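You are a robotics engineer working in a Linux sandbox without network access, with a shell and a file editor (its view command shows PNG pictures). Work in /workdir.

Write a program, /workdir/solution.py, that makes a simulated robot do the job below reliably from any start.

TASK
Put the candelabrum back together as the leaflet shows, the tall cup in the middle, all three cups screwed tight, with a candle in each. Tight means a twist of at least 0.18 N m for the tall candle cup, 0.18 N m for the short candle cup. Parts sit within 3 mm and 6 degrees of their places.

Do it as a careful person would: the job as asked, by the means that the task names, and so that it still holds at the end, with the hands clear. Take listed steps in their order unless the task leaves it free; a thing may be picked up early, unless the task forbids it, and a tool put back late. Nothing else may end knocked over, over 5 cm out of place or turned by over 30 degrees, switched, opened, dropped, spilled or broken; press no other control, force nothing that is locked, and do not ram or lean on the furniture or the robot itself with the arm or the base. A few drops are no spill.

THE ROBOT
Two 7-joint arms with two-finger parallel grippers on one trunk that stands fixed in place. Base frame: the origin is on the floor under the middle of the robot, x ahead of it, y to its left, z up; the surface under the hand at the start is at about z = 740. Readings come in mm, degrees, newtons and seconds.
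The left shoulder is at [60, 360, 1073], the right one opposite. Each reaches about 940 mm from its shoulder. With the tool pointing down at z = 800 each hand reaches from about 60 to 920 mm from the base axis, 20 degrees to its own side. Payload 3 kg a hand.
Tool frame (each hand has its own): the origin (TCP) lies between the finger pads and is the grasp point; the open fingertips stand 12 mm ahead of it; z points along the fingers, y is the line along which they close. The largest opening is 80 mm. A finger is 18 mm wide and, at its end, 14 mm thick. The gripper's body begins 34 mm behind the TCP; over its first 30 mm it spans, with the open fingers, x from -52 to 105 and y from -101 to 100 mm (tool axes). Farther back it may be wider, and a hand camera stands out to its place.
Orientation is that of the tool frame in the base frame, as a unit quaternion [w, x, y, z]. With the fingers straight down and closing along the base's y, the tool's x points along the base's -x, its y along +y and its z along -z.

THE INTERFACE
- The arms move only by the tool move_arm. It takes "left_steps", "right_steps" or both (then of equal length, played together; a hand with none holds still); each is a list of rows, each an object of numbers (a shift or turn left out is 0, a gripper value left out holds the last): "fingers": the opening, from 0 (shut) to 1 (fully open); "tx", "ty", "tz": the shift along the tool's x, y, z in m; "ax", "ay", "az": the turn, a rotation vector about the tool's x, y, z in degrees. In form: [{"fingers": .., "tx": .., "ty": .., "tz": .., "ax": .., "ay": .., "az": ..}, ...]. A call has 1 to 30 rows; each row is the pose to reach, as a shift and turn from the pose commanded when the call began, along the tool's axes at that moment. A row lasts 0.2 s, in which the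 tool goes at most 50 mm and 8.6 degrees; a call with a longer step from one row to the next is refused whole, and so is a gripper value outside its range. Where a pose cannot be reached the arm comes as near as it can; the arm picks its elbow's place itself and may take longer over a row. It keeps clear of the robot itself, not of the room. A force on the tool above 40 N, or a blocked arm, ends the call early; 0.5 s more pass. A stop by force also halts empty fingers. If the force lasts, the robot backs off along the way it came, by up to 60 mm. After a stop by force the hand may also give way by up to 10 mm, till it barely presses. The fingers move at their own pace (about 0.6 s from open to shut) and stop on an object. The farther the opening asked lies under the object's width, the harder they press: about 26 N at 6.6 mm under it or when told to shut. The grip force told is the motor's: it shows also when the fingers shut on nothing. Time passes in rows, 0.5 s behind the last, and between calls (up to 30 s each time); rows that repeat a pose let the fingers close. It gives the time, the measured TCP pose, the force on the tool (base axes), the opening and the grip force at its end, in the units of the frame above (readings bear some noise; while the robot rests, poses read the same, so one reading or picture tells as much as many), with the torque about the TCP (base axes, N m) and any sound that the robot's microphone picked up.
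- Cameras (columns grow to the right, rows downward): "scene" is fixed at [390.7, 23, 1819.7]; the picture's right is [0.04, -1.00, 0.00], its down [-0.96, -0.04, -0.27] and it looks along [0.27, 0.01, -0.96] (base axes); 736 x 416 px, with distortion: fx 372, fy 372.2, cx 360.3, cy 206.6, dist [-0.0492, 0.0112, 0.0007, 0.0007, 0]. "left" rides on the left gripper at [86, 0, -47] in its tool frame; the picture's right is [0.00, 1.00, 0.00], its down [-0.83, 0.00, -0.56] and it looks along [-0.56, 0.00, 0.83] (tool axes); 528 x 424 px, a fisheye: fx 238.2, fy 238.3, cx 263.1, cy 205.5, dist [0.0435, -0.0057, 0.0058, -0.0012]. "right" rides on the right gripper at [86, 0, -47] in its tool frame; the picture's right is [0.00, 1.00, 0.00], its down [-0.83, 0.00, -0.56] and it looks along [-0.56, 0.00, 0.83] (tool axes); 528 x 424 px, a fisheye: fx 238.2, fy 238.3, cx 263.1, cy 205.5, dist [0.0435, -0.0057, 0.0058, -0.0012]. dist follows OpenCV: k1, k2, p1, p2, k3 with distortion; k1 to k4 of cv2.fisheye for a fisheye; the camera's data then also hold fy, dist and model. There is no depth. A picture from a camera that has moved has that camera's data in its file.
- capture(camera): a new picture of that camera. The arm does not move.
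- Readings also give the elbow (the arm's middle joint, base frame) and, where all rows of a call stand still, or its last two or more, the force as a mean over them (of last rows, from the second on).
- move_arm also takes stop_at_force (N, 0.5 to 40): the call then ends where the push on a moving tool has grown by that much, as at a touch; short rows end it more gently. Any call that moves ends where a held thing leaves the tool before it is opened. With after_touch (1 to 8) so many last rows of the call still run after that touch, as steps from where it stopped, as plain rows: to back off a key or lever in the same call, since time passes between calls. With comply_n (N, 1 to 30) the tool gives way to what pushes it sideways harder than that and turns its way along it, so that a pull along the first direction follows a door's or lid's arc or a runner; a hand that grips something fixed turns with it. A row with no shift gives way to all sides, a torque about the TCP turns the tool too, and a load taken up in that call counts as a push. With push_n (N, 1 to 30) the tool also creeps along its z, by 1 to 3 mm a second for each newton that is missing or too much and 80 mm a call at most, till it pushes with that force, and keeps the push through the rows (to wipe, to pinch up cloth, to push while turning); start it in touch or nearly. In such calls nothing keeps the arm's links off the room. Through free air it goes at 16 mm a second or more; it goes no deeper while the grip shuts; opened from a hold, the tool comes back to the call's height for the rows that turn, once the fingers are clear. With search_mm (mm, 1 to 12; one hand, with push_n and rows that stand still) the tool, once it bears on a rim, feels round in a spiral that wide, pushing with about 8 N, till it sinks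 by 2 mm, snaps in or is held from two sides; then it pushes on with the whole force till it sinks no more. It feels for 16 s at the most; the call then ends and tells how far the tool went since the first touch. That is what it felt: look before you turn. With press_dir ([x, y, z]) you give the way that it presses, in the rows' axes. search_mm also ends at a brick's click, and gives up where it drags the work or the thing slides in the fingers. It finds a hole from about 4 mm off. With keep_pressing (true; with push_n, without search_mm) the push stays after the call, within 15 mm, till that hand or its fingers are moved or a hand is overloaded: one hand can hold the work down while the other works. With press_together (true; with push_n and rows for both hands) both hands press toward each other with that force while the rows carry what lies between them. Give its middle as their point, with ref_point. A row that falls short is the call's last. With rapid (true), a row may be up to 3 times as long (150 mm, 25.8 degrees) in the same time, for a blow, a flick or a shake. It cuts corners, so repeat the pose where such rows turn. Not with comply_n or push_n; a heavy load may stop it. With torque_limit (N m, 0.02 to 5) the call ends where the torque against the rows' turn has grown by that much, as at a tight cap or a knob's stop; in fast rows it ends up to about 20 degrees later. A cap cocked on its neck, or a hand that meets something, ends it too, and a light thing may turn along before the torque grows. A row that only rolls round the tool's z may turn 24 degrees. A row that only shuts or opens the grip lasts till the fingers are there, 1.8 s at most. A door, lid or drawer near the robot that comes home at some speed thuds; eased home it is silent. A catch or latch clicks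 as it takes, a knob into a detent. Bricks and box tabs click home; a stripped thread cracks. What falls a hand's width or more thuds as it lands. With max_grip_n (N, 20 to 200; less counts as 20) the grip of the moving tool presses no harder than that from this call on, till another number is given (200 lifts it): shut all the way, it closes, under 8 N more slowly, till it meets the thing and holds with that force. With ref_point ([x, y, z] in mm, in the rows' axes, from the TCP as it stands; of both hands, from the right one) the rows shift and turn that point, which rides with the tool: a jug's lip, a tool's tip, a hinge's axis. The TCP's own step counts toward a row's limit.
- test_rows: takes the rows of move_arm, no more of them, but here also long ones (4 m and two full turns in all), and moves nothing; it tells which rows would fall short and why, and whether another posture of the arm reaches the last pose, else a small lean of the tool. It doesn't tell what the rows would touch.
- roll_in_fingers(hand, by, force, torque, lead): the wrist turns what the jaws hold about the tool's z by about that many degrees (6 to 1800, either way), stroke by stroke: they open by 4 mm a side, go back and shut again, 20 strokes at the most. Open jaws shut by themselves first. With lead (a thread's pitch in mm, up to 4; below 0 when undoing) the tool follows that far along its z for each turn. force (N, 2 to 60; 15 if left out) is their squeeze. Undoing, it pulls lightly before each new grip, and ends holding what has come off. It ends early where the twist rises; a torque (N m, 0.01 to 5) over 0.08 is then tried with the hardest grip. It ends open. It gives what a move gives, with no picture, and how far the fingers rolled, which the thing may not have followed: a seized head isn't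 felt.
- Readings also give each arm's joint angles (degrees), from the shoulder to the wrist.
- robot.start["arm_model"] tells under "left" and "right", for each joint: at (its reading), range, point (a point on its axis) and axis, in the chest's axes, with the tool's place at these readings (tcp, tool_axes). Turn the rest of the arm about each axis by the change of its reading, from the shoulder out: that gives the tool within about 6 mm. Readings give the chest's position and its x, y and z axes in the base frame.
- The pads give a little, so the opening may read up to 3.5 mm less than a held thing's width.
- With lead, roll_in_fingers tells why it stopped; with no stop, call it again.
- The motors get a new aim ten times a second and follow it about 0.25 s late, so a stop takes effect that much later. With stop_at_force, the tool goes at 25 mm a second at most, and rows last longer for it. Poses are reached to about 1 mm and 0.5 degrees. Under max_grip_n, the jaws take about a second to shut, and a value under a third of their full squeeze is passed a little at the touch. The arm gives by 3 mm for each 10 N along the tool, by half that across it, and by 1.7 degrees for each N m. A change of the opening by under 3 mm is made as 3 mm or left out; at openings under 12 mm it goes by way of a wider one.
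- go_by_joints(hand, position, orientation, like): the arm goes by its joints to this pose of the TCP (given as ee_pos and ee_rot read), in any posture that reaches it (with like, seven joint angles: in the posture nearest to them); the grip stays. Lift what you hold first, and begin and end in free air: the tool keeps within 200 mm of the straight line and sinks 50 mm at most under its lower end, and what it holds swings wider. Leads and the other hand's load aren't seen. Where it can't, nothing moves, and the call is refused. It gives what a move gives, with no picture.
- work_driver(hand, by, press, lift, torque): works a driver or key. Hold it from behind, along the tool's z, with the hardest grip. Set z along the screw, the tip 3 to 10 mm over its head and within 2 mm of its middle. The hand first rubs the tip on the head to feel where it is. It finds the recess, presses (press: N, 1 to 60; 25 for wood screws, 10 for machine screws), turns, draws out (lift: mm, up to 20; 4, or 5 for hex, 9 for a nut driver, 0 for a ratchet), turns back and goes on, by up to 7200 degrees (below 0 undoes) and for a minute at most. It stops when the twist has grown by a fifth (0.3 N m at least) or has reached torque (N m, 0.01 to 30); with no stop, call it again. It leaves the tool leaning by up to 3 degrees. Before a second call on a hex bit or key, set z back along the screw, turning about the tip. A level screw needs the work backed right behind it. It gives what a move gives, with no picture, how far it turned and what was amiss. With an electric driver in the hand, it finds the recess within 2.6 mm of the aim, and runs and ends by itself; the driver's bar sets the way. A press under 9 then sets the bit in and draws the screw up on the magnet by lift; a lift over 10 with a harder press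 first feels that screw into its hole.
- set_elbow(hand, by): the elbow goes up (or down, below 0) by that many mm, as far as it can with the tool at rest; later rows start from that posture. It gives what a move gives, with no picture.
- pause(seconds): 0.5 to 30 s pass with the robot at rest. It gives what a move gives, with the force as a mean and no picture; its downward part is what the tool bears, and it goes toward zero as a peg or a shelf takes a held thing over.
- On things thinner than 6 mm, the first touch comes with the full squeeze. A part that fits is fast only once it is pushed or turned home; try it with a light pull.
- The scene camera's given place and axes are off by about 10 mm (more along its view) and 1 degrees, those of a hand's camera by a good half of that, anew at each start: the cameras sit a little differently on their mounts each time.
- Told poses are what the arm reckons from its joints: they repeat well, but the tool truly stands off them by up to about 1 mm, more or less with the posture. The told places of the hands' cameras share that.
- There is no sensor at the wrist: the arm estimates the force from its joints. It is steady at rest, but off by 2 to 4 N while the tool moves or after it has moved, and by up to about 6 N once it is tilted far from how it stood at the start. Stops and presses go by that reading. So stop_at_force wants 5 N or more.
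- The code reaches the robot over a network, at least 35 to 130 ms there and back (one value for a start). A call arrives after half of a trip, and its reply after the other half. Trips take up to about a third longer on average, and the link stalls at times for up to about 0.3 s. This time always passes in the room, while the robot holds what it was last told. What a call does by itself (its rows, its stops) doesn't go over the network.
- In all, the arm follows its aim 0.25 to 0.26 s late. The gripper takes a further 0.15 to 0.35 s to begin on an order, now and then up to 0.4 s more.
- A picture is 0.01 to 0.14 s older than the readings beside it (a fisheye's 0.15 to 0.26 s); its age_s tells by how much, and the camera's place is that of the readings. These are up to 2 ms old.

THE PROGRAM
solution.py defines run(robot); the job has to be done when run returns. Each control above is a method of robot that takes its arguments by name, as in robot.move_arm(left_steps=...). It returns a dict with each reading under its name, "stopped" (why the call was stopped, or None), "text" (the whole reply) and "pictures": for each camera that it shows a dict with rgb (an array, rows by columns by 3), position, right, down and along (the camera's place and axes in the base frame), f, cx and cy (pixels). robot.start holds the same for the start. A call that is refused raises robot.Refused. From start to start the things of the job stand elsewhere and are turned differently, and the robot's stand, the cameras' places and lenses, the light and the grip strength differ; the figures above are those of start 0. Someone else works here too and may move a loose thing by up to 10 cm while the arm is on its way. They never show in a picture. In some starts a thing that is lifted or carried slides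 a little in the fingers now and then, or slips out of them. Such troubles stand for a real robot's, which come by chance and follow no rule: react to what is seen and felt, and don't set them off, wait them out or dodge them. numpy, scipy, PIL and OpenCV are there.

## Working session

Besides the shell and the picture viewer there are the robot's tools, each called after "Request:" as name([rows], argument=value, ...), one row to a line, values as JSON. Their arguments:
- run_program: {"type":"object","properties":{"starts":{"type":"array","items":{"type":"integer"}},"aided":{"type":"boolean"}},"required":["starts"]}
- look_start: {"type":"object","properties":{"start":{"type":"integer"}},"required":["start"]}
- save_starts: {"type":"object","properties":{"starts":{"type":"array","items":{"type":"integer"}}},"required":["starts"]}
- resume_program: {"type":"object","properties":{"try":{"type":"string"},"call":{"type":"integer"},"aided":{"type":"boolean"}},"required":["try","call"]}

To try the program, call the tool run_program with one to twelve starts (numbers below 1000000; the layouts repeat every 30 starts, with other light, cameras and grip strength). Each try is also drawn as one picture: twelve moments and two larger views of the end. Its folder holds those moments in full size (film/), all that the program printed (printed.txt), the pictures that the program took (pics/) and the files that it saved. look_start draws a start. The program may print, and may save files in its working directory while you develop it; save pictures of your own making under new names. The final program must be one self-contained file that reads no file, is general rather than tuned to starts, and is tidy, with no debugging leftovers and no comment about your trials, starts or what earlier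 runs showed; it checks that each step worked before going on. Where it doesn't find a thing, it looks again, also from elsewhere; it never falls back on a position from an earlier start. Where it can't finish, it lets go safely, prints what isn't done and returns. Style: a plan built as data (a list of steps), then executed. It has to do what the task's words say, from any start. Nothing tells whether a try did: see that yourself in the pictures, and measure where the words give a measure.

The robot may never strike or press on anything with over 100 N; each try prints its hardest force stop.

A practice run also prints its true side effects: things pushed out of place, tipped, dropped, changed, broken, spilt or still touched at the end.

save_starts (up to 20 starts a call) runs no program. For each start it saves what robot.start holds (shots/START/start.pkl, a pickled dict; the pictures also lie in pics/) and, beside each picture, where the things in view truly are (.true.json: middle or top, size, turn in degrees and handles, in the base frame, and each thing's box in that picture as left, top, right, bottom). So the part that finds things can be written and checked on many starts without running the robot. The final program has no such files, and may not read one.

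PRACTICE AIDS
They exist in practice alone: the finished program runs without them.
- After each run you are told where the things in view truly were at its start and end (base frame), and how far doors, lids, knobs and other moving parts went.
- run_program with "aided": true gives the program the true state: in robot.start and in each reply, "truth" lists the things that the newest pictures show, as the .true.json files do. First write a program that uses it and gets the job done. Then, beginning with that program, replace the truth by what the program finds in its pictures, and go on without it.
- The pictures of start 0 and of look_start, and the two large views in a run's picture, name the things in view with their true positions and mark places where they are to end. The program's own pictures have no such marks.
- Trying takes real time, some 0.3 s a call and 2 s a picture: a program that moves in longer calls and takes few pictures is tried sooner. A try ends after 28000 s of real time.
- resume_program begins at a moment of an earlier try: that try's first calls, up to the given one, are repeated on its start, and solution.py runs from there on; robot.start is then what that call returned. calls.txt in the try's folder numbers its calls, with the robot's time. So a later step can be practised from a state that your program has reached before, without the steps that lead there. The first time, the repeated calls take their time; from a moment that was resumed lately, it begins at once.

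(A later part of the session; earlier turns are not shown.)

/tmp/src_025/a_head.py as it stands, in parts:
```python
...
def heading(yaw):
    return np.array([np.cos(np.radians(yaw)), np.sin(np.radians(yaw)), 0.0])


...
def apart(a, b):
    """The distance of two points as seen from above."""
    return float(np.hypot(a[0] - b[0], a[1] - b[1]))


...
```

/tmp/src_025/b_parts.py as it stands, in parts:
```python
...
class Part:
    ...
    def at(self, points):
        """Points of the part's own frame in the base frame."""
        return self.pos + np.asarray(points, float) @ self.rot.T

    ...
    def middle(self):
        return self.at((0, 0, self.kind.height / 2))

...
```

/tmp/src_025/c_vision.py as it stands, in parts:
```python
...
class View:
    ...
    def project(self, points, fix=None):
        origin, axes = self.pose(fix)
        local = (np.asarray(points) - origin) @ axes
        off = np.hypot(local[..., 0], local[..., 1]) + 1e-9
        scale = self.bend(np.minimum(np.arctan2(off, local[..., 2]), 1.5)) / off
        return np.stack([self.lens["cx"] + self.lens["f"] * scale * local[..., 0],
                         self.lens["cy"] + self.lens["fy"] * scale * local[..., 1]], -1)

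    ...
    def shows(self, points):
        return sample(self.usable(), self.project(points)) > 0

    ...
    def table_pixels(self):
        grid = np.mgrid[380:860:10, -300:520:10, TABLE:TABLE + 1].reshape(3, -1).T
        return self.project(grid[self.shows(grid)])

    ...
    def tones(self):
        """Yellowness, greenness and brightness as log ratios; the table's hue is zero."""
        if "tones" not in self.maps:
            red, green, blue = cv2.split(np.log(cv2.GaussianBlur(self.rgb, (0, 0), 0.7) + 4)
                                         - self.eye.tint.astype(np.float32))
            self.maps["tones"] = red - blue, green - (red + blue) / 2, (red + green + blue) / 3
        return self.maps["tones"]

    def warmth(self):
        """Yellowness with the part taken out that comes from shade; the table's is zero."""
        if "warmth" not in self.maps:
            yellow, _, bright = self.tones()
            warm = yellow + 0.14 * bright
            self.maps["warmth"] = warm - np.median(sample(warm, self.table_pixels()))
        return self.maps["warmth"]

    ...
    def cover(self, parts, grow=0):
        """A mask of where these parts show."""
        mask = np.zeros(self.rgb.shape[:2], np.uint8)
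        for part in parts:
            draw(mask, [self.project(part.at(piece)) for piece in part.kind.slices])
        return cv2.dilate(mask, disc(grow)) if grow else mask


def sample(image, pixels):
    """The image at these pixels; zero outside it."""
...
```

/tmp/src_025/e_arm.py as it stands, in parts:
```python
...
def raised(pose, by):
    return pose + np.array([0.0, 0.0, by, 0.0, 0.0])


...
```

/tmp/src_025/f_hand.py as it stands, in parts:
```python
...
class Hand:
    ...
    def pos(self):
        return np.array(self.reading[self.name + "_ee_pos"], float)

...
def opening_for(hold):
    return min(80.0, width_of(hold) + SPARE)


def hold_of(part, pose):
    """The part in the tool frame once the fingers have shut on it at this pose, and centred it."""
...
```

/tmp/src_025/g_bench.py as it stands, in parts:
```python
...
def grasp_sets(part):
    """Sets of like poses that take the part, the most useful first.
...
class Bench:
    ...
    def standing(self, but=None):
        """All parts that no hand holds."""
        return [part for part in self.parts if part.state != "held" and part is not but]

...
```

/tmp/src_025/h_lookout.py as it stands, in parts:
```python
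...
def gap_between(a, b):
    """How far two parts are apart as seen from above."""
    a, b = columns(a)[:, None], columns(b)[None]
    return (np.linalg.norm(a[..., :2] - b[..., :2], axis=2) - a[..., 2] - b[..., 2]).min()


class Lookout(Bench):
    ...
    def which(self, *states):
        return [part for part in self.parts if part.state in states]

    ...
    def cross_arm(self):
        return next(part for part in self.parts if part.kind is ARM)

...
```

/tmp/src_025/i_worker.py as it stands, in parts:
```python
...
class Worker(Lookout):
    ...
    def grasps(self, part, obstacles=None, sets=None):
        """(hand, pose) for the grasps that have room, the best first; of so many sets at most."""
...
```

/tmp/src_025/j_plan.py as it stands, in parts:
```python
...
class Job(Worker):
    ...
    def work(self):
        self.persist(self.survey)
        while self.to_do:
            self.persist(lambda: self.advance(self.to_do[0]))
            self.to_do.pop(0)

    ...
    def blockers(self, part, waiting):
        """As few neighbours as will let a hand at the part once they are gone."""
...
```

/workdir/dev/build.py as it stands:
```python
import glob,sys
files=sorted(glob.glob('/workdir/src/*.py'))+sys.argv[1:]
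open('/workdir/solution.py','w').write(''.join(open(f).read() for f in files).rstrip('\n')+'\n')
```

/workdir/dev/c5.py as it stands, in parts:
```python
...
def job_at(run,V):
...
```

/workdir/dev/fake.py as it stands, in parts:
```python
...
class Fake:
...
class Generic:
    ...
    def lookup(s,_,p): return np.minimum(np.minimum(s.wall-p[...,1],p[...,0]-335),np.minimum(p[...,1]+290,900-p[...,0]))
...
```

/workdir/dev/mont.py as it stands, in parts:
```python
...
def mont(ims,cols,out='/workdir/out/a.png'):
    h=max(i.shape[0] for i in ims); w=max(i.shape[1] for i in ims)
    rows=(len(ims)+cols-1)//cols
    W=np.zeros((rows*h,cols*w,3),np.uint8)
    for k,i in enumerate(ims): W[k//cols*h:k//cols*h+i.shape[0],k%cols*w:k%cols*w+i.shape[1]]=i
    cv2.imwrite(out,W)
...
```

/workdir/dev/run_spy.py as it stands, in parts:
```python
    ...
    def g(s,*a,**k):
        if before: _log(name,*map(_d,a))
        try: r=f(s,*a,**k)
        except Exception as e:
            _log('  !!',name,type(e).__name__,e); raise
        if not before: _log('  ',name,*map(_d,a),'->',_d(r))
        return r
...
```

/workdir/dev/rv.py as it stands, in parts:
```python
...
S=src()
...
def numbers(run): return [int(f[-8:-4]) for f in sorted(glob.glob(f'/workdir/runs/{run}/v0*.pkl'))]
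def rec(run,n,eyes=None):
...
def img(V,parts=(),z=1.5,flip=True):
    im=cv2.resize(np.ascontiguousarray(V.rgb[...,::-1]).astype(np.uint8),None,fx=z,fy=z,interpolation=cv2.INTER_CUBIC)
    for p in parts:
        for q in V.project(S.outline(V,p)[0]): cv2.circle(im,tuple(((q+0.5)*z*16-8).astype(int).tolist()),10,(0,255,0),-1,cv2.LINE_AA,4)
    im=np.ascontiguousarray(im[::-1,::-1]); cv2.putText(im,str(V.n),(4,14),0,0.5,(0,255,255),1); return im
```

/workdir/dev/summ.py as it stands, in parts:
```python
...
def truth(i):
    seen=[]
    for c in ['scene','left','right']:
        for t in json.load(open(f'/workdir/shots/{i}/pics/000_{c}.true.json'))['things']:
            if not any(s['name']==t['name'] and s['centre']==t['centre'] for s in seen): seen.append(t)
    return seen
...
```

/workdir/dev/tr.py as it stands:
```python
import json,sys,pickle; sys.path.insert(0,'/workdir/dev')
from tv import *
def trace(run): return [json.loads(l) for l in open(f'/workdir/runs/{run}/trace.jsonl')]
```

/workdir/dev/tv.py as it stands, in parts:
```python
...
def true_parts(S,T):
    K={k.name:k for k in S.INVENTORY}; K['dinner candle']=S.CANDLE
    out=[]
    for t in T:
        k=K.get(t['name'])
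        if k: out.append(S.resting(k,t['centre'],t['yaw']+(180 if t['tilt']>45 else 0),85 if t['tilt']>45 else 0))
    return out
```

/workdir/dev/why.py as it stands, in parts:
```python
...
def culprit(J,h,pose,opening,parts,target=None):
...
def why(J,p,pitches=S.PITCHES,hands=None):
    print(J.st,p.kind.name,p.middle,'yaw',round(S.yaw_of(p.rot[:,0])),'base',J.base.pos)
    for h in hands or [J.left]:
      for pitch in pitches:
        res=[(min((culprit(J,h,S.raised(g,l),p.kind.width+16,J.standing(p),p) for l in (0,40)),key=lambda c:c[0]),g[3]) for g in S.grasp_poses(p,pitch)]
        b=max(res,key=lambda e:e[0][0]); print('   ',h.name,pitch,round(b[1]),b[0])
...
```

```bash
cd /workdir; grep -n -A22 -m1 "890.*-19" runs/025_start62/log.txt | head -3 | cut -c1-170; tail -42 runs/025_start62/log.txt | head -24 | cut -c1-190; echo; tail -16 runs/025_start76/log.txt | cut -c1-190; echo; grep -B6 -A6 "isn't where" runs/025_start87/log.txt | cut -c1-170
```

```text
192:[348 t=834]    put lost candle@[889.7, -198.7, 740.0] -> candle@[890.0, -198.8, 740.0] [0. 0. 1.]
193-[348 t=834] pick right candle@[890.0, -198.8, 740.0] [888.0, -199.3, 793.6, 15.0, 24.0]
194-[350 t=838]   !! pick Upset the candle isn't where it was
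[337 t=812]    is_seated candle@[742.2, 234.4, 906.3] view -> True
[337 t=812] pick right candle@[889.5, -198.8, 740.0] [887.5, -198.8, 793.6, 0.0, 24.0]
[340 t=823]   !! pick Upset the candle isn't where it was
[343 t=827]    put lost candle@[889.5, -198.8, 740.0] -> candle@[889.7, -198.7, 740.0] [0. 0. 1.]
[343 t=827] pick right candle@[889.7, -198.7, 740.0] [887.7, -199.3, 793.6, 15.0, 24.0]
[345 t=830]   !! pick Upset the candle isn't where it was
[348 t=834]    put lost candle@[889.7, -198.7, 740.0] -> candle@[890.0, -198.8, 740.0] [0. 0. 1.]
[348 t=834] pick right candle@[890.0, -198.8, 740.0] [888.0, -199.3, 793.6, 15.0, 24.0]
[350 t=838]   !! pick Upset the candle isn't where it was
[353 t=842]    put lost candle@[890.0, -198.8, 740.0] -> candle@[889.6, -198.7, 740.0] [0. 0. 1.]
[353 t=842] pick right candle@[889.6, -198.7, 740.0] [887.6, -199.2, 793.6, 15.0, 24.0]
[355 t=845]   !! pick Upset the candle isn't where it was
[358 t=849]    put lost candle@[889.6, -198.7, 740.0] -> candle@[889.5, -199.2, 740.0] [0. 0. 1.]
[358 t=849] pick right candle@[889.5, -199.2, 740.0] [887.6, -199.8, 793.6, 15.0, 24.0]
[360 t=852]   !! pick Upset the candle isn't where it was
[363 t=857]    put lost candle@[889.5, -199.2, 740.0] -> candle@[889.7, -199.1, 740.0] [0. 0. 1.]
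[363 t=857] pick right candle@[889.7, -199.1, 740.0] [887.7, -199.7, 793.6, 15.0, 24.0]
[365 t=860]   !! pick Upset the candle isn't where it was
[368 t=864]    put lost candle@[889.7, -199.1, 740.0] -> candle@[889.6, -199.0, 740.0] [0. 0. 1.]
[368 t=864] pick right candle@[889.6, -199.0, 740.0] [887.6, -199.5, 793.6, 15.0, 24.0]
[370 t=867]   !! pick Upset the candle isn't where it was
[373 t=872]    put lost candle@[889.6, -199.0, 740.0] -> candle@[889.3, -199.2, 740.0] [0. 0. 1.]
[373 t=872] pick right candle@[889.3, -199.2, 740.0] [887.3, -199.7, 793.6, 15.0, 24.0]
[375 t=875]   !! pick Upset the candle isn't where it was

[209 t=487]    follow_swing view -> 0.00
[211 t=491]    lower [484.3, -73.3, 753.5, -105.0, 0.0] 10 -> -0.20
[212 t=493] mount left put the drip pan (side) [675.7, 101.9, 913.3, 44.5, 0.0]
[217 t=503]    follow_swing view -> 0.00
[217 t=503]    hold changed drip pan@[-0.0, 0.0, 13.3] drip pan@[-0.0, 0.0, 13.3] [ 0. -0. -0.]
[217 t=503]    aim view 1 -> [675.6, 101.1, 900.0]
[219 t=507]    lower [675.6, 101.1, 897.3, 44.5, 0.0] 6 -> 0.60
[222 t=510]    follow_swing view -> 0.00
[222 t=510]    is_seated drip pan@[675.8, 101.9, 885.0] view -> True
[225 t=517]    put lost marble base@[698.4, 183.8, 740.0] -> marble base@[699.0, 183.1, 740.0] [0. 0. 1.]
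[225 t=517]    put lost candle@[590.7, 215.7, 740.0] -> candle@[591.1, 215.4, 740.0] [0. 0. 1.]
[225 t=517]    put lost short candle cup@[618.0, -58.7, 740.0] -> short candle cup@[618.7, -58.2, 740.0] [0. 0. 1.]
[225 t=517]    put lost drip pan@[766.1, 70.7, 740.0] -> drip pan@[766.9, 69.5, 740.0] [0. 0. 1.]
[225 t=517]    put lost candle@[685.0, -192.9, 740.0] -> candle@[685.7, -193.4, 740.0] [0. 0. 1.]
[225 t=517]    put lost short candle cup@[670.5, -88.0, 740.0] -> short candle cup@[671.2, -88.3, 740.0] [0. 0. 1.]
[225 t=517]    put lost candle@[555.3, -189.4, 740.0] -> candle@[556.2, -187.6, 740.0] [0. 0. 1.]

[51 t=116]    hold changed fluted stem@[-0.1, 0.0, 35.6] fluted stem@[-0.1, 0.2, 35.6] [-0. -0.  0.]
[51 t=116]    aim view 0 -> [392.3, 207.6, 919.0]
[53 t=122]    lower [392.1, 207.4, 889.6, 5.3, 0.2] 6 -> -0.40
[56 t=125]    is_seated fluted stem@[392.3, 207.6, 795.0] view -> True
[56 t=125] pick left ruby glass ball@[545.5, 418.3, 740.0] [545.5, 418.3, 757.0, 0.0, 0.0]
[60 t=132]    put lost ruby glass ball@[545.5, 418.3, 740.0] -> ruby glass ball@[595.9, 398.1, 740.0] [0. 0. 1.]
[60 t=132]   !! pick Upset the ruby glass ball isn't where it was
[61 t=134] pick left ruby glass ball@[595.9, 398.1, 740.0] [595.9, 398.1, 757.0, 15.0, 0.0]
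[67 t=144]    lower [595.8, 398.0, 757.0, 15.0, 0.0] 10 -> 0.20
[68 t=146] mount left put the ruby glass ball (middle) [392.2, 207.6, 936.2, 5.3, 0.0]
[70 t=150]    aim view 0 -> [392.5, 207.2, 919.0]
[72 t=156]    lower [392.4, 207.2, 889.2, 5.3, 0.0] 6 -> 0.50
[75 t=159]    is_seated ruby glass ball@[392.5, 207.2, 835.0] view -> True
--
[287 t=680]    lower [359.7, 132.5, 928.2, -83.2, -0.1] 6 -> 1.30
[290 t=682]    follow_swing view -> 0.00
[290 t=682]    is_seated short candle cup@[358.7, 128.6, 892.5] view -> True
[290 t=682] tighten tighten the short candle cup (side)
[292 t=688]    follow_swing view -> 0.00
[292 t=688]    put loose marble base@[391.8, 206.9, 740.0] -> marble base@[394.5, 211.6, 740.0] [0. 0. 1.]
[292 t=688]   !! aim Upset the marble base isn't where it was
[292 t=688]   !! tighten Upset the marble base isn't where it was
[293 t=690] tighten tighten the short candle cup (side)
[295 t=691]    follow_swing view -> 0.00
[295 t=691]    aim view 1 -> [359.2, 133.4, 928.5]
[297 t=694]    lower [359.2, 133.4, 926.0, 60.0, 0.0] 10 -> -0.30
[298 t=739]    run_down left short candle cup@[359.6, 134.1, 890.0] tighten the short candle cup (side) -> False
[300 t=746]    lower [359.0, 133.1, 923.5, 60.0, 0.0] 10 -> 0.50
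```

```bash
cd /workdir; cat dev/c5.py | head -30; sed -n '/def mont/,$p' dev/rv.py dev/tr.py | head -20; cat > /tmp/a.py <<'EOF'
from rv import *
run='025_start62'
ims=[]
for n in (340,343,345,348):
    V=rec(run,n); ps=[p for p in V.parts if p.state=='loose' or p.state=='lost']
    print(n,V.hand,V.tool_pos,[(p.kind.name,p.state) for p in ps])
    ims.append(img(V,ps,z=1.2))
    if n in (340,345):
        w=V.warmth(); print(np.median(w[V.cover(ps[-1:])>0]))
        ims.append(cv2.resize(cv2.cvtColor((np.clip(w/0.5,0,1)*255).astype(np.uint8),cv2.COLOR_GRAY2BGR),None,fx=1.2,fy=1.2)[::-1,::-1].copy())
mont(ims,3)
EOF
/tmp/py /tmp/a.py
```

```text
# replays look/aim/is_seated on recorded views, with the true swing disturbed
import sys; sys.path.insert(0,'/workdir/dev')
from rv import *
import re
class R: pass
def job_at(run,V):
    r=R(); r.start=pickle.load(open(f'/workdir/runs/{run}/start.pkl','rb')); J=S.Job(r)
    J.room=S.Room.__new__(S.Room); J.room.__dict__.update(pickle.load(open(f'/workdir/runs/{run}/room.pkl','rb')))
    J.swing=V.state['swing']
    for p,q in zip(J.parts,V.parts): p.pos,p.rot,p.state,p.moves=q.pos,q.rot,q.state,1
    for p in sorted(J.parts[:-1],key=lambda p:p.pos[2]):
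        if p.state=='fitted': J.seats[p]=(int(round((p.pos-J.base.pos)@S.heading(J.swing)/85)),p.pos[2]-740)
    h=getattr(J,V.hand); h.eye=V.eye; h.look=lambda:V
    return J,h
if __name__=='__main__':
  for run in sys.argv[1:]:
    log=open(f'/workdir/runs/{run}/log.txt').read()
    for n in numbers(run)[12:]:
        V=rec(run,n); J,h=job_at(run,V); t={t['name']:t for t in V.truth}; out=''
        if J.which('lost'): continue
        if J.cross_arm().state=='fitted' and 'cross arm' in t:
            J.swing+=S.wrap(2*(t['cross arm']['yaw']-J.swing))/2; J.swing+=[0,4,-5,12,-25][n%5]; J.arrange()
            e0=S.wrap(2*(t['cross arm']['yaw']-J.swing))/2
        t0=time.time()
        try: J.look(h)
        except S.Upset as e: out+=f' [{e}]'
        if J.cross_arm().state=='fitted' and 'cross arm' in t: out+=f" swing err {e0:.0f}->{S.wrap(2*(t['cross arm']['yaw']-J.swing))/2:.1f} d={S.apart(J.base.pos,V.pose()[0]):.0f}"
        m=re.search(rf'\[{n} t=\d+\]    aim view (-?\d)',log)
        if m:
            try: a=J.aim(V,int(m[1])); out+=f' aim{m[1]} {a}'
340 right [ 887.2 -199.4  954.8] [('marble base', 'loose'), ('candle', 'loose')]
-0.25477147
343 right [ 778.9 -220.5 1017.6] [('marble base', 'loose'), ('candle', 'lost')]
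345 right [ 887.8 -199.3  953.8] [('marble base', 'loose'), ('candle', 'loose')]
-0.004620284
348 right [ 778.9 -219.7 1017.7] [('marble base', 'loose'), ('candle', 'lost')]
```

View /workdir/out/a.png

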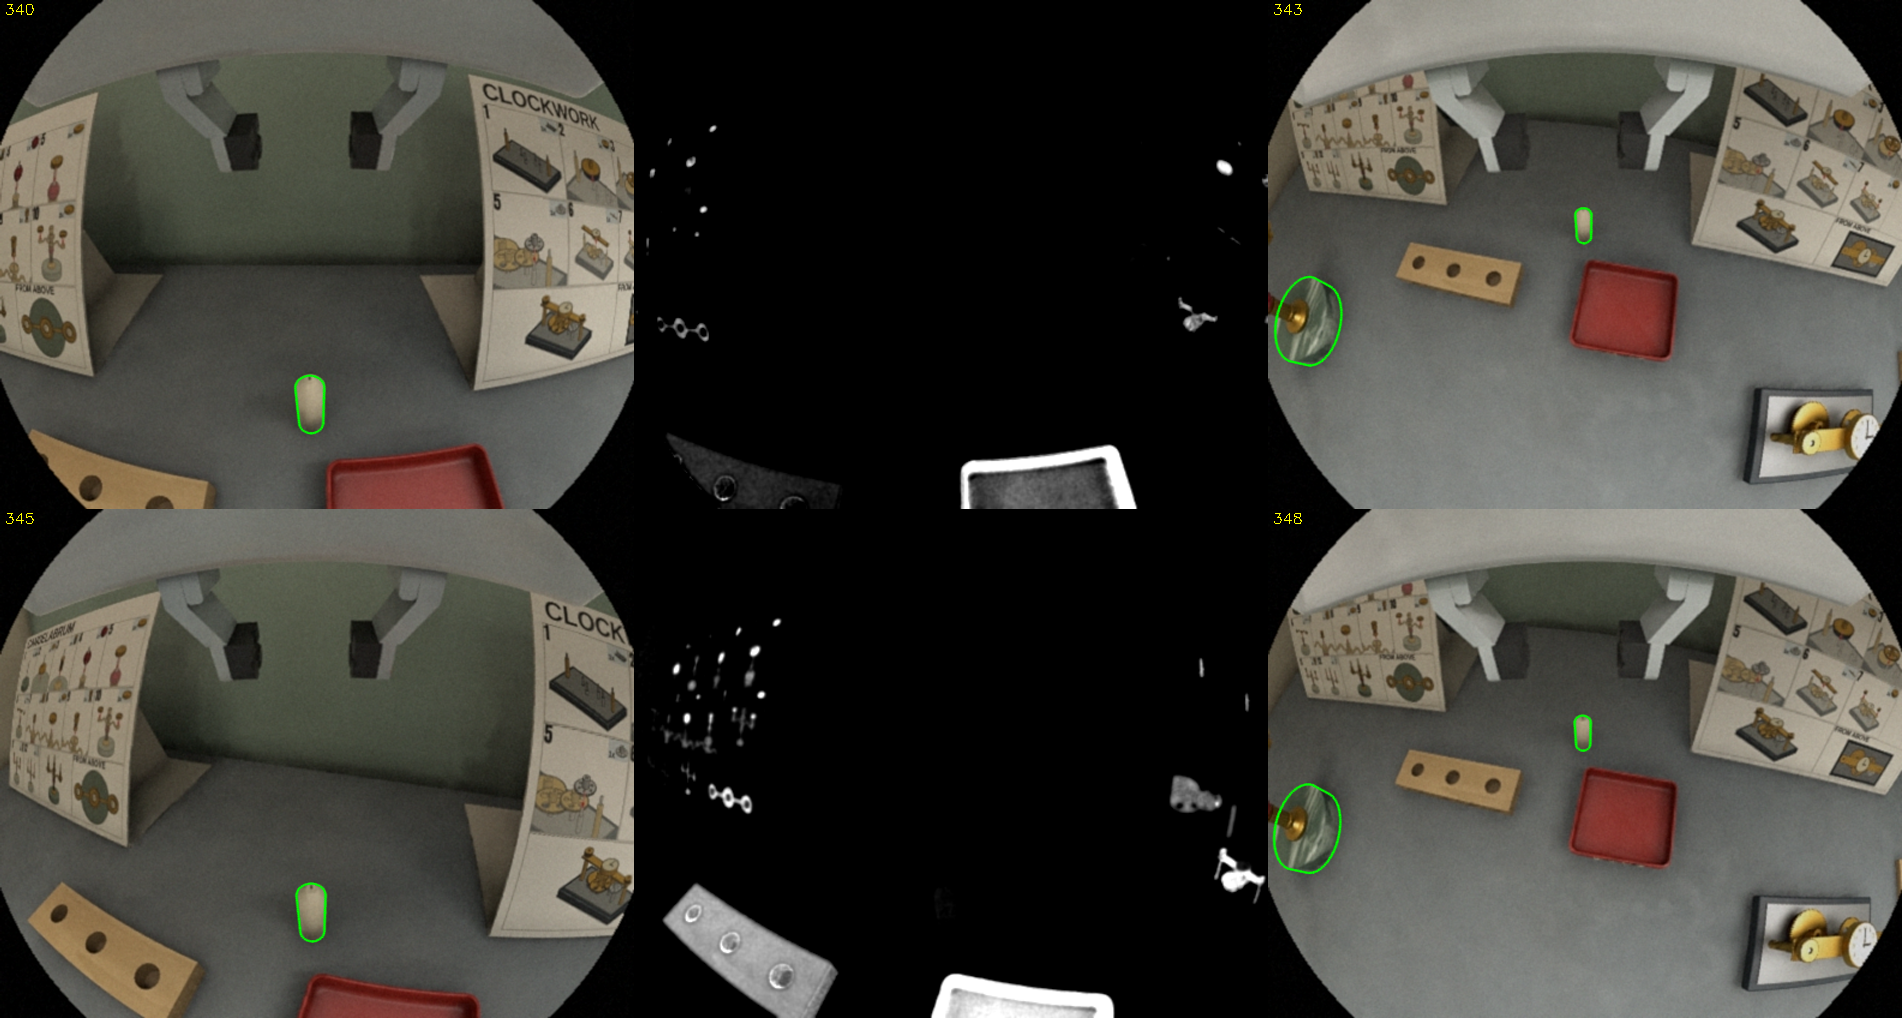

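```bash
cd /workdir; grep -n -B8 -A14 "isn't where" runs/025_start76/log.txt | cut -c1-170; cat dev/top.py | head -40; cat dev/why.py
```

```text
59-[115 t=248]    aim view 0 -> [698.3, 183.8, 919.0]
60-[117 t=253]    lower [698.2, 183.5, 899.6, -90.5, 0.2] 6 -> 19.80
61-[121 t=260]    follow_swing view -> 0.00
62-[121 t=260]    is_seated spool neck@[698.3, 183.8, 885.0] view -> True
63-[121 t=260] pick left drip pan@[738.3, 60.8, 740.0] [739.2, 60.3, 755.1, -210.0, 12.0]
64-[123 t=266]    follow_swing view -> 0.00
65-[125 t=268]    follow_swing view -> 0.00
66-[125 t=268]    put lost drip pan@[738.3, 60.8, 740.0] -> drip pan@[766.1, 70.7, 740.0] [0. 0. 1.]
67:[125 t=268]   !! pick Upset the drip pan isn't where it was
68-[126 t=270] pick left drip pan@[475.7, 157.3, 740.0] [475.7, 157.3, 753.5, -210.0, 0.0]
69-[130 t=277]    follow_swing view -> 0.00
70-[132 t=279]    follow_swing view -> 0.00
71-[134 t=283]    lower [474.8, 157.5, 753.5, -210.0, 0.0] 10 -> -0.10
72-[135 t=284] mount left put the drip pan (middle) [698.2, 183.6, 932.4, -135.5, -0.5]
73-[137 t=290]    follow_swing view -> 0.00
74-[137 t=290]    hold changed drip pan@[0.1, 0.0, 13.4] drip pan@[0.1, -0.0, 13.4] [ 0.  0. -0.]
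75-[137 t=290]    aim view 0 -> [699.0, 184.2, 919.0]
76-[139 t=293]    lower [698.9, 184.1, 915.4, -135.5, -0.5] 6 -> 16.60
77-[143 t=300]    follow_swing view -> 0.00
78-[143 t=300]    is_seated drip pan@[699.0, 184.2, 903.0] view -> True
79-[143 t=300] pick left tall candle cup@[688.0, 15.0, 751.9] [650.3, 4.8, 761.6, 15.1, 20.0]
80-[147 t=312]    follow_swing view -> 0.00
81-[149 t=314]    follow_swing view -> 0.00
import sys; sys.path.insert(0,'/workdir/dev')
from why import *
def top(J,z=0.55,marks=()):
    W,H=int(1150*z),int(800*z); im=np.full((H,W,3),255,np.uint8)
    px=lambda p:(int((700-p[1])*z),int((1080-p[0])*z))
    if hasattr(J.room,'masks'):
        v,u=np.indices((H,W)); P=np.dstack([1080-v/z,700-u/z,0*u+740.])
        im[J.room.lookup(J.room.edge,P)==0]=(225,225,225); im[J.room.lookup(J.room.low,P)==0]=(150,200,230); im[J.room.lookup(J.room.leaning,P)==0]=(200,160,160)
    cv2.line(im,px((1080,J.room.wall)),px((280,J.room.wall)),(0,0,0),1)
    for h in J.hands:
        for r in (765,):cv2.circle(im,px(h.arm.shoulder),int(r*z),(0,160,0),1)
    col={'brass':(0,160,220),'ruby':(0,0,200),'wax':(200,0,200),'marble':(80,140,60),'steel':(0,0,0)}
    for p in J.parts:
        if p.state=='held': continue
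        for x,y,r,t in S.columns(p): cv2.circle(im,px((x,y)),int(r*z),col[p.kind.stuff],-1 if p.kind is not S.BASE else 2)
    for p in J.parts:
        if p.state=='loose': cv2.putText(im,p.kind.name[:3],(px(p.middle)[0]+7,px(p.middle)[1]-7),0,0.35,(0,0,0),1)
    for m in marks: cv2.drawMarker(im,px(m),(255,0,0),0,10)
    for x in range(400,1001,100): cv2.putText(im,str(x),(0,px((x,0))[1]),0,0.3,(0,0,0),1)
    for y in range(-400,601,100): cv2.putText(im,str(y),(px((0,y))[0]-8,H-4),0,0.3,(0,0,0),1)
    cv2.putText(im,str(J.st),(W-40,20),0,0.7,(0,0,255),2)
    return im
if __name__=='__main__': mont([top(setup(st)) for st in map(int,sys.argv[1:])],3)
import sys; sys.path.insert(0,'/workdir/dev')
from fake import *
def setup(st):
    r=Fake(st); J=r.J=Dry(r); J.T=true_parts(S,truth(st)); J.st=st; J.log=[]; J.pics=0; J.survey(); return J
def culprit(J,h,pose,opening,parts,target=None):
    q,ok=h.arm.solve(pose[None])
    if not ok[0]: return (-100,'reach '+str(q[0].round()))
    tips=S.finger_balls(opening); B=np.vstack([tips,S.PALM_BALLS]); M=pose[:3]+B[:,:3]@S.tool_axes(pose).T; L=h.arm.link_balls(q)[0]
    M=np.vstack([M,L[:,:3]]); R=np.r_[B[:,3],L[:,3]]; names=['tip']*len(tips)+[f'palm{tuple(int(v) for v in b[:3])}' for b in S.PALM_BALLS]+[f'link{i}' for i in range(len(L))]
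    out=[]
    for p in parts: d=S.distance_to(S.columns(p),M)-R; out.append((round(d.min()),p.kind.name,names[d.argmin()]))
    d=J.room.distance(M)-R; out.append((round(d.min()),'room',names[d.argmin()],M[d.argmin()].round().tolist()))
    d=(M[:,2]-740-R)[len(tips):]; out.append((round(d.min()),'table',names[len(tips)+d.argmin()]))
    if target:
        d=(S.distance_to(S.columns(target),M)-R)[len(tips):]+2
        if d.min()<0: out.append((round(d.min())-20,'target',names[len(tips)+d.argmin()]))
    return min(out)
def why(J,p,pitches=S.PITCHES,hands=None):
    print(J.st,p.kind.name,p.middle,'yaw',round(S.yaw_of(p.rot[:,0])),'base',J.base.pos)
    for h in hands or [J.left]:
      for pitch in pitches:
        res=[(min((culprit(J,h,S.raised(g,l),p.kind.width+16,J.standing(p),p) for l in (0,40)),key=lambda c:c[0]),g[3]) for g in S.grasp_poses(p,pitch)]
        b=max(res,key=lambda e:e[0][0]); print('   ',h.name,pitch,round(b[1]),b[0])
if __name__=='__main__':
    k=getattr(S,sys.argv[1])
    for st in map(int,sys.argv[2:]):
        J=setup(st); why(J,next(p for p in J.parts if p.kind is k),*([S.TIPPING_PITCHES,J.hands] if k is S.TALL_CUP else []))
```

View /workdir/runs/025_start76/film.png

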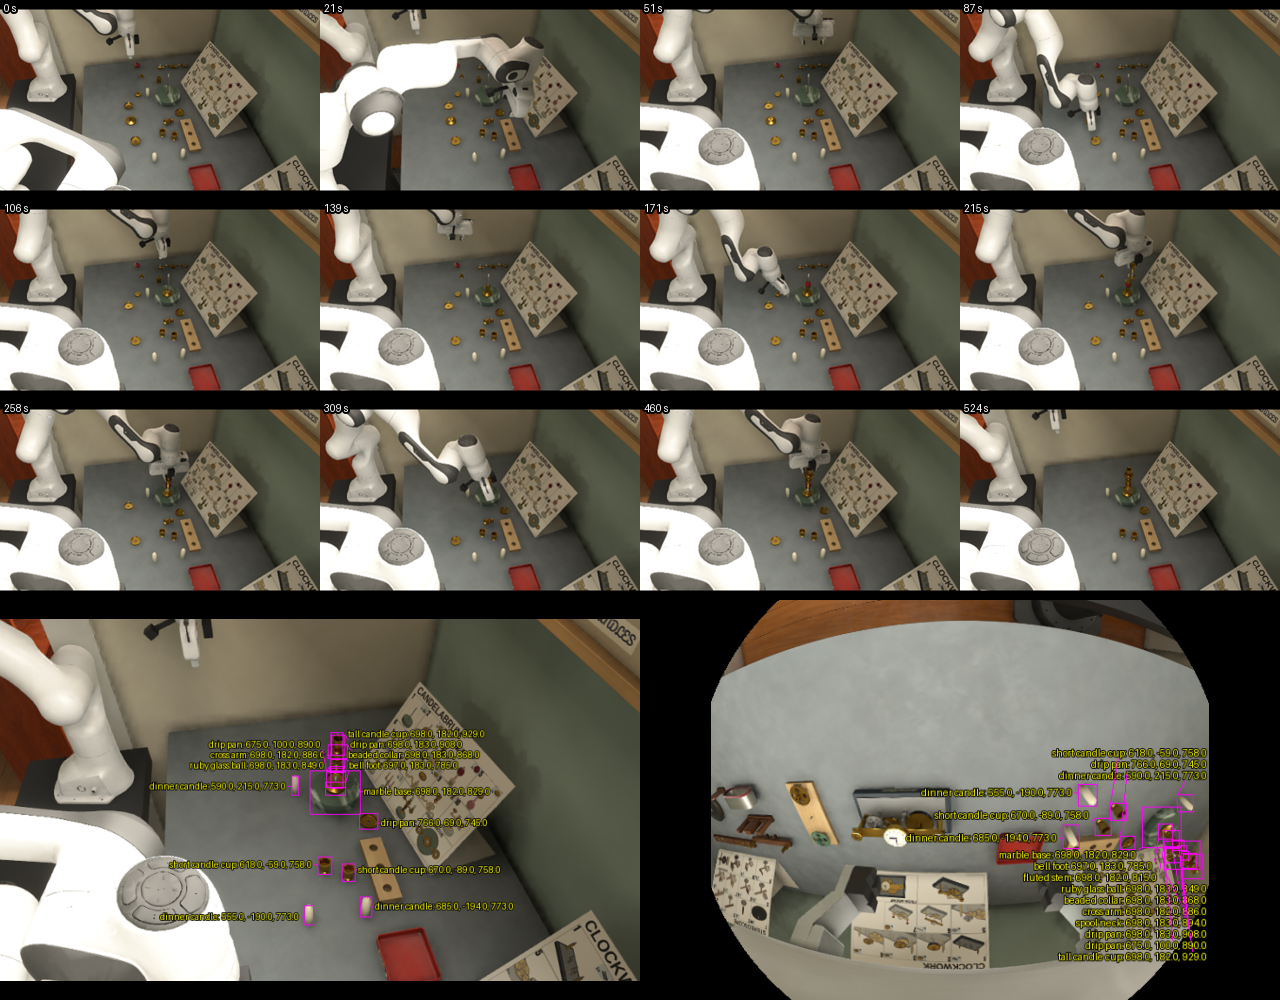

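```bash
cd /workdir; cat > dev/stuck.py <<'EOF'
from rv import *
from c5 import job_at
import why, top
why.S=S; top.S=S
def report(J,p,hands=None):
    for h in hands or J.hands:
        for poses in S.grasp_sets(p):
            o=S.opening_for(S.hold_of(p,poses[0]))
            res=[(min((why.culprit(J,h,S.raised(g,l),o,J.standing(p),p) for l in (0,16,40)),key=lambda c:c[0]),g[3]) for g in poses]
            b=max(res,key=lambda e:e[0][0]); print('   ',h.name,poses[0][4],round(b[1]),b[0])
if __name__=='__main__':
    run,n,name=sys.argv[1],int(sys.argv[2]),sys.argv[3]
    V=rec(run,n); J,h=job_at(run,V); J.st=0
    for p in J.which('lost'): p.state='loose'
    p=min((p for p in J.which('loose') if name in p.kind.name),key=lambda p:S.apart(p.pos,J.base.pos))
    print(p.pos,list(J.grasps(p))[:3]); report(J,p); mont([top.top(J,0.9)],1)
EOF
/tmp/py dev/stuck.py 025_start76 225 pan 2>&1 | cut -c1-200
```

```text
[766.1  70.7 740. ] []
    left 0.0 -210 (-11, 'cross arm', 'link1')
    left 12.0 -150 (-17, 'room', 'palm(97, -7, -66)', [858.0, 132.0, 799.0])
    left -12.0 -90 (-12, 'drip pan', 'palm(13, -90, -45)')
    left 24.0 -45 (-31, 'drip pan', 'palm(0, 0, -170)')
    left -24.0 -105 (-17, 'drip pan', 'palm(13, -90, -45)')
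    left -35.0 -120 (-27, 'drip pan', 'palm(0, -78, -68)')
    left -30.0 -105 (-17, 'drip pan', 'palm(13, -90, -45)')
    left -47.0 -120 (-17, 'cross arm', 'palm(13, -90, -45)')
    right 0.0 -270 (-100, 'reach [ 31.  75.  -0.  40.   0.  68. 301.]')
    right 12.0 15 (-14, 'drip pan', 'link2')
    right -12.0 195 (-14, 'drip pan', 'link2')
    right 24.0 90 (-9, 'room', 'palm(88, -7, -52)', [773.0, -33.0, 768.0])
    right -24.0 -90 (-6, 'room', 'palm(-13, 90, -45)', [856.0, 39.0, 792.0])
    right -35.0 -90 (-8, 'room', 'palm(-13, 90, -45)', [856.0, 31.0, 786.0])
    right -30.0 -90 (-6, 'room', 'palm(-13, 90, -45)', [856.0, 34.0, 789.0])
    right -47.0 -105 (-14, 'room', 'palm(-43, 8, -49)', [756.0, 2.0, 758.0])
```

View /workdir/out/a.png

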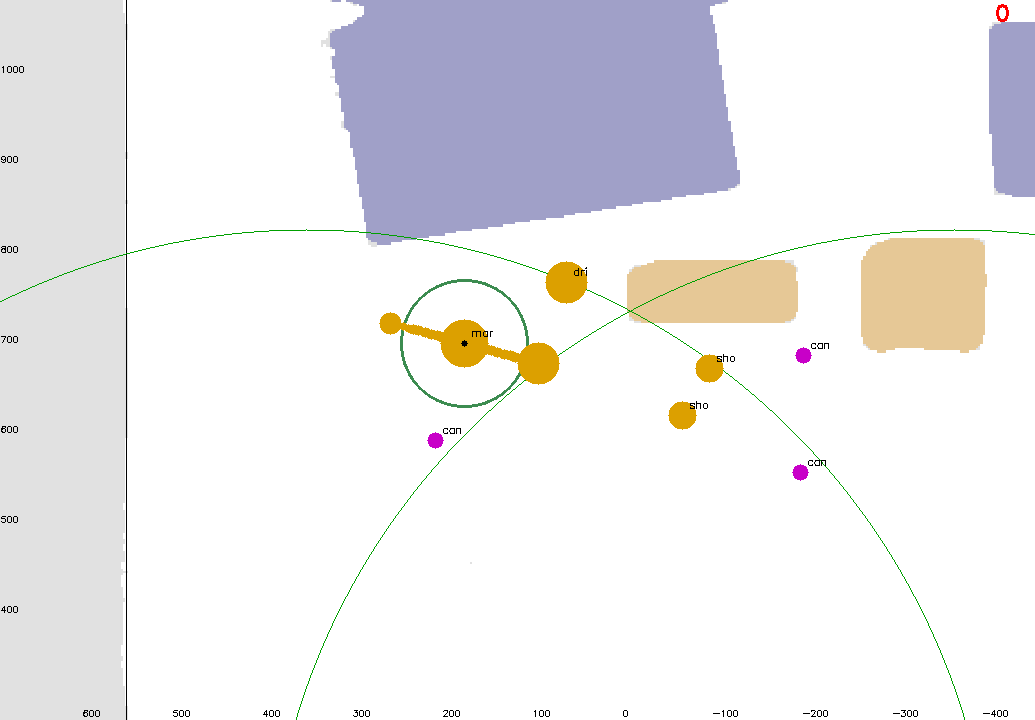

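```bash
cd /workdir; cat dev/fake.py dev/fall.py dev/refall.py; ls out/fall | wc -l
```

```text
# kinematic dry run of the planner
import sys; sys.path.insert(0,'/workdir/dev')
from tv import *
import os
S=src()
np.set_printoptions(precision=1,suppress=True)
def quat(R): return np.roll(Rotation.from_matrix(R).as_quat(),1).tolist()
class Fake:
    class Refused(Exception): pass
    def __init__(s,st):
        s.start=pickle.load(open(f'/workdir/shots/{st}/start.pkl','rb')); s.t=0; s.n=0; s.resets=0; s.worst=(99,); s.J=None
        s.arm={h:S.Arm(h,s.start) for h in S.HANDS}; s.q={h:np.array(s.start[h+'_joint angles']) for h in S.HANDS}
        s.p={h:np.array(s.start[h+'_ee_pos']) for h in S.HANDS}; s.R={h:qmat(s.start[h+'_ee_rot']) for h in S.HANDS}; s.w={h:80. for h in S.HANDS}
    def reply(s,stop=None):
        s.n+=1; r={'stopped':stop,'t':s.t}
        for h in S.HANDS: r[h+'_ft_torque']=[0,0,0.3*(s.w[h]<35)]
        for h in S.HANDS: r.update({h+'_ee_pos':s.p[h].tolist(),h+'_ee_rot':quat(s.R[h]),h+'_joint angles':s.q[h].tolist(),h+'_gripper_width':s.w[h]})
        return r
    def move_arm(s,left_steps=None,right_steps=None,**kw):
        h='left' if left_steps else 'right'; rows=left_steps or right_steps; assert len(rows)<=30
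        p0,R0=s.p[h],s.R[h]; s.t+=0.5; A=s.arm[h]; hand=getattr(s.J,h)
        for r in rows:
            p=p0+R0@np.array([r.get(k,0) for k in('tx','ty','tz')])*1000; R=R0@S.turn([r.get(k,0) for k in('ax','ay','az')])
            d=np.linalg.norm(p-s.p[h]); assert d<=50 and np.linalg.norm(S.turn_of(R.T@s.R[h]))<8.6
            s.t+=max(0.2,d/25 if 'stop_at_force' in kw else 0); s.p[h],s.R[h]=p,R
            yaw=S.yaw_of(np.cross(R[:,1],S.UP)); pose=np.r_[p,yaw,np.degrees(np.arctan2(R[:,2]@S.heading(yaw),-R[2,2]))]
            s.q[h]=A.follow(A.follow(s.q[h],pose),pose)
            lim=np.array(s.start['arm_model'][h]['range']); m=min((s.q[h]-lim[:,0]).min(),(lim[:,1]-s.q[h]).min())
            if m<0: print('   JOINT LIMIT',h,s.q[h],pose)
            if s.J.room:
                B=A.link_balls(s.q[h][None])[0]; pts,ax,_,_=A.chain(s.q[h][None])
                g=(np.minimum(s.J.room.distance(B[:,:3]),S.distance_to([c for q in s.J.standing() for c in S.columns(q)],B[:,:3]))-B[:,3])
                if g.min()<s.worst[0]: s.worst=(round(g.min()),int(g.argmin()),pose.round().tolist())
            if 'fingers' in r:
                s.w[h]=r['fingers']*80
                if r['fingers']==0:
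                    s.t+=1; s.w[h]=S.width_of(S.hold_of(min(s.J.which('loose','fitted'),key=lambda q:min(np.linalg.norm(q.at((0,0,q.kind.grip))-p),np.linalg.norm(q.middle-p)+5)),pose))
        return s.reply()
    def go_by_joints(s,hand,position,orientation,like): s.q[hand]=np.array(like); s.t+=1.5; s.resets+=1; return s.reply()
    def roll_in_fingers(s,**kw): s.t+=50; return {**s.reply(),'fingers rolled':720}
class Generic:
    wall=555.; edge=None
    def distance(s,p): return np.minimum(np.minimum(s.wall-p[...,1],0.9*(960-p[...,0]+0.42*(p[...,2]-740))),np.maximum(900-p[...,0],p[...,2]-775))
    def lookup(s,_,p): return np.minimum(np.minimum(s.wall-p[...,1],p[...,0]-335),np.minimum(p[...,1]+290,900-p[...,0]))
S.note_sighting=lambda *a:None; S.calibrate=lambda *a:None
class Dry(S.Job):
    def survey(s):
        for h in (s.right,s.left):
            for pose in S.outlooks(h): s.travel(h,pose)
        T=s.T
        for p in s.parts[:-1]:
            t=next(t for t in T if t.kind is p.kind); T.remove(t); s.put(p,t)
        f=f'/workdir/out/room{s.st}.pkl'
        if os.path.exists(f): s.room=S.Room.__new__(S.Room); s.room.__dict__.update(pickle.load(open(f,'rb')))
        else: s.room=Generic(); s.room.wall=max(555,max(p.pos[1]+60 for p in s.parts))
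    def look(s,h): s.pics+=1
    def hiding(s,*a): pass
    def find_lost(s,h):
        for p in s.which('lost'): p.state='loose'
    def examine(s,p,*a): pass
    def aim(s,v,side): t=s.topmost(side); return t.at((0,0,t.kind.height))
    def check_hold(s,*a): pass
    def is_seated(s,*a): return True
    def pick(s,h,p,g): s.log.append(f"{h.name[0].upper()}:{p.kind.name.split()[0][:4]}"+(f"/{g[4]:.0f}" if abs(g[4])>1 else '')+'E'*int(S.by_ends(S.hold_of(p,g)))); super().pick(h,p,g)
    def carry_base(s,h,g): s.log.append(f"->{(g-s.base.pos)[:2]}"); super().carry_base(h,g)
    def put_down(s,h): p=h.held; super().put_down(h); s.log.append('v' if p.stands else '_')
def shake(J,seed):
    rng=np.random.default_rng(seed*100+J.st); f=f'/workdir/out/room{J.st}.pkl'; room=Generic()
    if os.path.exists(f): room=S.Room.__new__(S.Room); room.__dict__.update(pickle.load(open(f,'rb')))
    for p in [J.T[0],*rng.choice(J.T[1:],4,replace=False)]:
        for _ in range(50):
            q=S.replace(p,pos=p.pos+rng.uniform(40,100)*S.heading(rng.uniform(0,360)))
            if len(p.kind.tilts)>1 and rng.random()<0.5: q=S.resting(p.kind,q.pos,rng.uniform(0,360),rng.choice(p.kind.tilts))
            if all(S.gap_between(q,o)>15 for o in J.T if o is not p) and 380<q.pos[0]<860 and room.lookup(room.edge,q.at(q.kind.points)).min()>35: p.pos,p.rot=q.pos,q.rot; break
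def dry(st,seed=None):
    r=Fake(st); J=r.J=Dry(r); J.T=true_parts(S,truth(st)); J.st=st; J.log=[]; J.pics=0; t0=time.time()
    if seed is not None: shake(J,seed)
    try: J.work(); res='ok'
    except S.Failed as e: res=f'FAILED {e} at {J.to_do[0]}'
    J.stand_back()
    print(st,res,f't={r.t:.0f} calls={r.n} pics={J.pics} resets={r.resets} cpu={time.time()-t0:.0f} worst={r.worst} swing={J.swing:.0f}\n    ',' '.join(J.log),flush=True)
if __name__=='__main__':
    seed=int(os.environ['SEED']) if 'SEED' in os.environ else None
    for st in map(int,sys.argv[1:]): dry(st,seed)
# for each pick of the dry run: could the part be taken again if it fell over here?
import sys; sys.path.insert(0,'/workdir/dev')
from fake import *
class Fall(Dry):
    def pick(s,h,p,g):
        if p.kind in (S.CANDLE,S.TALL_CUP,S.STEM) and p not in s.tested:
            s.tested.add(p); keep=p.pos,p.rot; s.wanted0=s.wanted
            for _ in range(3 if p.kind is not S.STEM else 1):
                for _ in range(30):
                    yaw=s.rng.uniform(0,360); mid=S.Part(p.kind,*keep).middle
                    q=S.resting(p.kind,mid+s.rng.uniform(15,40)*S.heading(yaw+s.rng.normal(0,25)),yaw if p.kind is not S.TALL_CUP else S.yaw_of(keep[1][:,2])+s.rng.normal(0,30),max(p.kind.tilts))
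                    if all(S.gap_between(q,o)>-2 for o in s.which('loose') if o is not p) and s.room.lookup(s.room.edge,q.at(q.kind.points)).min()>0: break
                p.pos,p.rot=q.pos,q.rot; t0=time.time(); s.wanted=None
                g2=next(s.moving_grasps(p),None); b=[] if g2 else s.blockers(p,())
                print('  ',s.st,p.kind.name[:6],p.middle[:2].round(),round(S.yaw_of(p.rot[:,2])),'base',s.base.pos[:2].round(),'->',
                      f"{g2[0].name} by {S.wrap(g2[1][3]-S.yaw_of(p.rot[:,2])):.0f} pitch {g2[1][4]:.0f}" if g2 else f'blockers {len(b)}' if b else 'IMPOSSIBLE',f'{time.time()-t0:.0f}s',flush=True)
                if not g2 and not b: pickle.dump((s.st,s.parts.index(p),[(q.pos,q.rot,q.state) for q in s.parts],s.swing),open(f'/workdir/out/fall/{s.st}_{s.parts.index(p)}_{int(p.pos[0])}.pkl','wb'))
            p.pos,p.rot=keep; s.wanted=s.wanted0
        super().pick(h,p,g)
for st in map(int,sys.argv[1:]):
    r=Fake(st); J=r.J=Fall(r); J.T=true_parts(S,truth(st)); J.st=st; J.log=[]; J.pics=0; J.tested=set(); J.rng=np.random.default_rng(st)
    J.work()
import sys; sys.path.insert(0,'/workdir/dev')
from top import *
def load(f):
    st,i,P,sw=pickle.load(open(f,'rb')); J=setup(st); J.swing=sw
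    for q,(a,b,c) in zip(J.parts,P): q.pos,q.rot,q.state=a,b,c
    return J,J.parts[i]
if __name__=='__main__':
  for f in sys.argv[1:]:
    J,p=load(f); t0=time.time(); g=next(J.moving_grasps(p),None); b=[] if g else J.blockers(p,())
    print(f[-16:],p.kind.name[:6],p.middle[:2].round(),f"{g[0].name} by {S.wrap(g[1][3]-S.yaw_of(p.rot[:,2])):.0f} pitch {g[1][4]:.0f}" if g else f'blockers {len(b)}' if b else 'IMPOSSIBLE',f'{time.time()-t0:.0f}s',flush=True)
51
```

```bash
cd /workdir; python dev/build.py; cp runs/025_start76/room.pkl out/room16.pkl 2>/dev/null; for s in 62 64 65 69 86 87 97; do l=$((s%30)); [ -f out/room$l.pkl ] || cp runs/025_start$s/room.pkl out/room$l.pkl; done; ls out/room*.pkl | wc -l; mkdir -p out/shut; cat > dev/shut.py <<'EOF'
# for each pick of the dry run: could the part be taken if someone moved it?
import sys; sys.path.insert(0,'/workdir/dev')
from fake import *
class Moved(Dry):
    def pick(s,h,p,g):
        if p is not s.base and p not in s.tested:
            s.tested.add(p); keep=p.pos; w=s.wanted
            for _ in range(3):
                for _ in range(30):
                    q=S.replace(p,pos=keep+s.rng.uniform(30,100)*S.heading(s.rng.uniform(0,360)))
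                    if all(S.gap_between(q,o)>8 for o in s.which('loose') if o is not p) and s.room.lookup(s.room.edge,q.at(q.kind.points)).min()>8: break
                p.pos=q.pos; s.wanted=None; s.count+=1
                if not any(s.grasps(p)) and not s.blockers(p,()):
                    print('  ',s.st,p.kind.name,p.middle[:2].round(),'base',s.base.pos[:2].round(),s.cross_arm().state,'bare table ok' if any(s.grasps(p,[])) else 'NOT EVEN BARE',flush=True)
                    pickle.dump((s.st,s.parts.index(p),[(q.pos,q.rot,q.state) for q in s.parts],s.swing),open(f'/workdir/out/shut/{s.st}_{s.parts.index(p)}_{int(p.pos[0])}.pkl','wb'))
            p.pos=keep; s.wanted=w
        super().pick(h,p,g)
for st in map(int,sys.argv[1:]):
    r=Fake(st); J=r.J=Moved(r); J.T=true_parts(S,truth(st)); J.st=st; J.log=[]; J.pics=0; J.tested=set(); J.rng=np.random.default_rng(st); J.count=0
    J.work(); print(st,'tested',J.count,flush=True)
EOF
export OMP_NUM_THREADS=1; (python dev/shut.py $(seq 0 2 29) > out/shut_a.txt 2>&1 &  python dev/shut.py $(seq 1 2 29) > out/shut_b.txt 2>&1; wait); cat out/shut_?.txt
```

```text
30
Still running in the background as job /tmp/bash_jobs.1000/4c095e1ea41a (pid 8491).
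```

```bash
cd /workdir; cat > /tmp/a.py <<'EOF'
from rv import *
import os
out=[]
for run in sorted(os.listdir('runs')):
    if run[:3] not in ('025','022','020') : continue
    for n in numbers(run)[12::2]:
        try: V=rec(run,n)
        except Exception: continue
        y,g,b=V.tones(); w=y+0.14*b
        old=np.median(S.sample(w,V.table_pixels()))
        grid=np.mgrid[380:1000:10,-300:520:10,740:741].reshape(3,-1).T; px=V.project(grid[V.shows(grid)])
        Y,G,W=(S.sample(m,px) for m in (y,g,w)); ok=(abs(Y)<0.15)&(abs(G)<0.05)
        out.append((run,n,old,np.median(W[ok])-old,ok.sum(),ok.mean(),np.median(Y[ok]),np.percentile(W,25)-old))
a=np.array([o[2:] for o in out]); print(len(a))
for i,k in enumerate('old diff count share yellow p25'.split()): print(k,np.percentile(a[:,i],[0,1,5,50,95,99,100]).round(3))
for o in sorted(out,key=lambda o:-abs(o[3]))[:14]: print(o[0],o[1],np.round(o[2:],3))
EOF
/tmp/py /tmp/a.py
```

```text
583
old [0.59 0.62 0.64 0.67 0.69 0.7  0.84]
diff [-0.15 -0.02 -0.01 -0.    0.    0.01  0.02]
count [  75.    336.64  757.9  2083.   3132.5  3300.32 3521.  ]
share [0.42 0.54 0.6  0.76 0.9  0.97 1.  ]
yellow [-0.06 -0.04 -0.03  0.    0.03  0.05  0.08]
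p25 [-0.15 -0.03 -0.02 -0.01 -0.01 -0.01  0.  ]
020_start41 102 [   0.84   -0.15 1011.      0.61    0.04   -0.15]
022_start71 136 [  0.71  -0.05 543.     0.69   0.04  -0.06]
025_start65 390 [  0.69  -0.04 858.     0.6    0.04  -0.04]
025_start65 215 [   0.69   -0.03 1847.      0.68    0.03   -0.04]
020_start35 366 [  0.69  -0.03 821.     0.63   0.03  -0.03]
025_start65 261 [  0.7   -0.02 911.     0.42   0.02  -0.02]
025_start97 142 [  0.66   0.02 783.     0.9    0.04  -0.02]
022_start71 106 [  0.69  -0.02 689.     0.56   0.05  -0.03]
025_start97 100 [  0.7   -0.02 971.     0.67   0.03  -0.03]
022_start63 178 [  0.69  -0.02 798.     0.46   0.06  -0.02]
022_start63 161 [   0.71   -0.01 1963.      0.55    0.02   -0.02]
025_start64 400 [  0.64  -0.01 982.     0.56   0.01  -0.02]
022_start85 124 [  0.62   0.01 649.     0.85   0.03  -0.01]
022_start63 402 [  0.66  -0.01 986.     0.68   0.04  -0.02]
```

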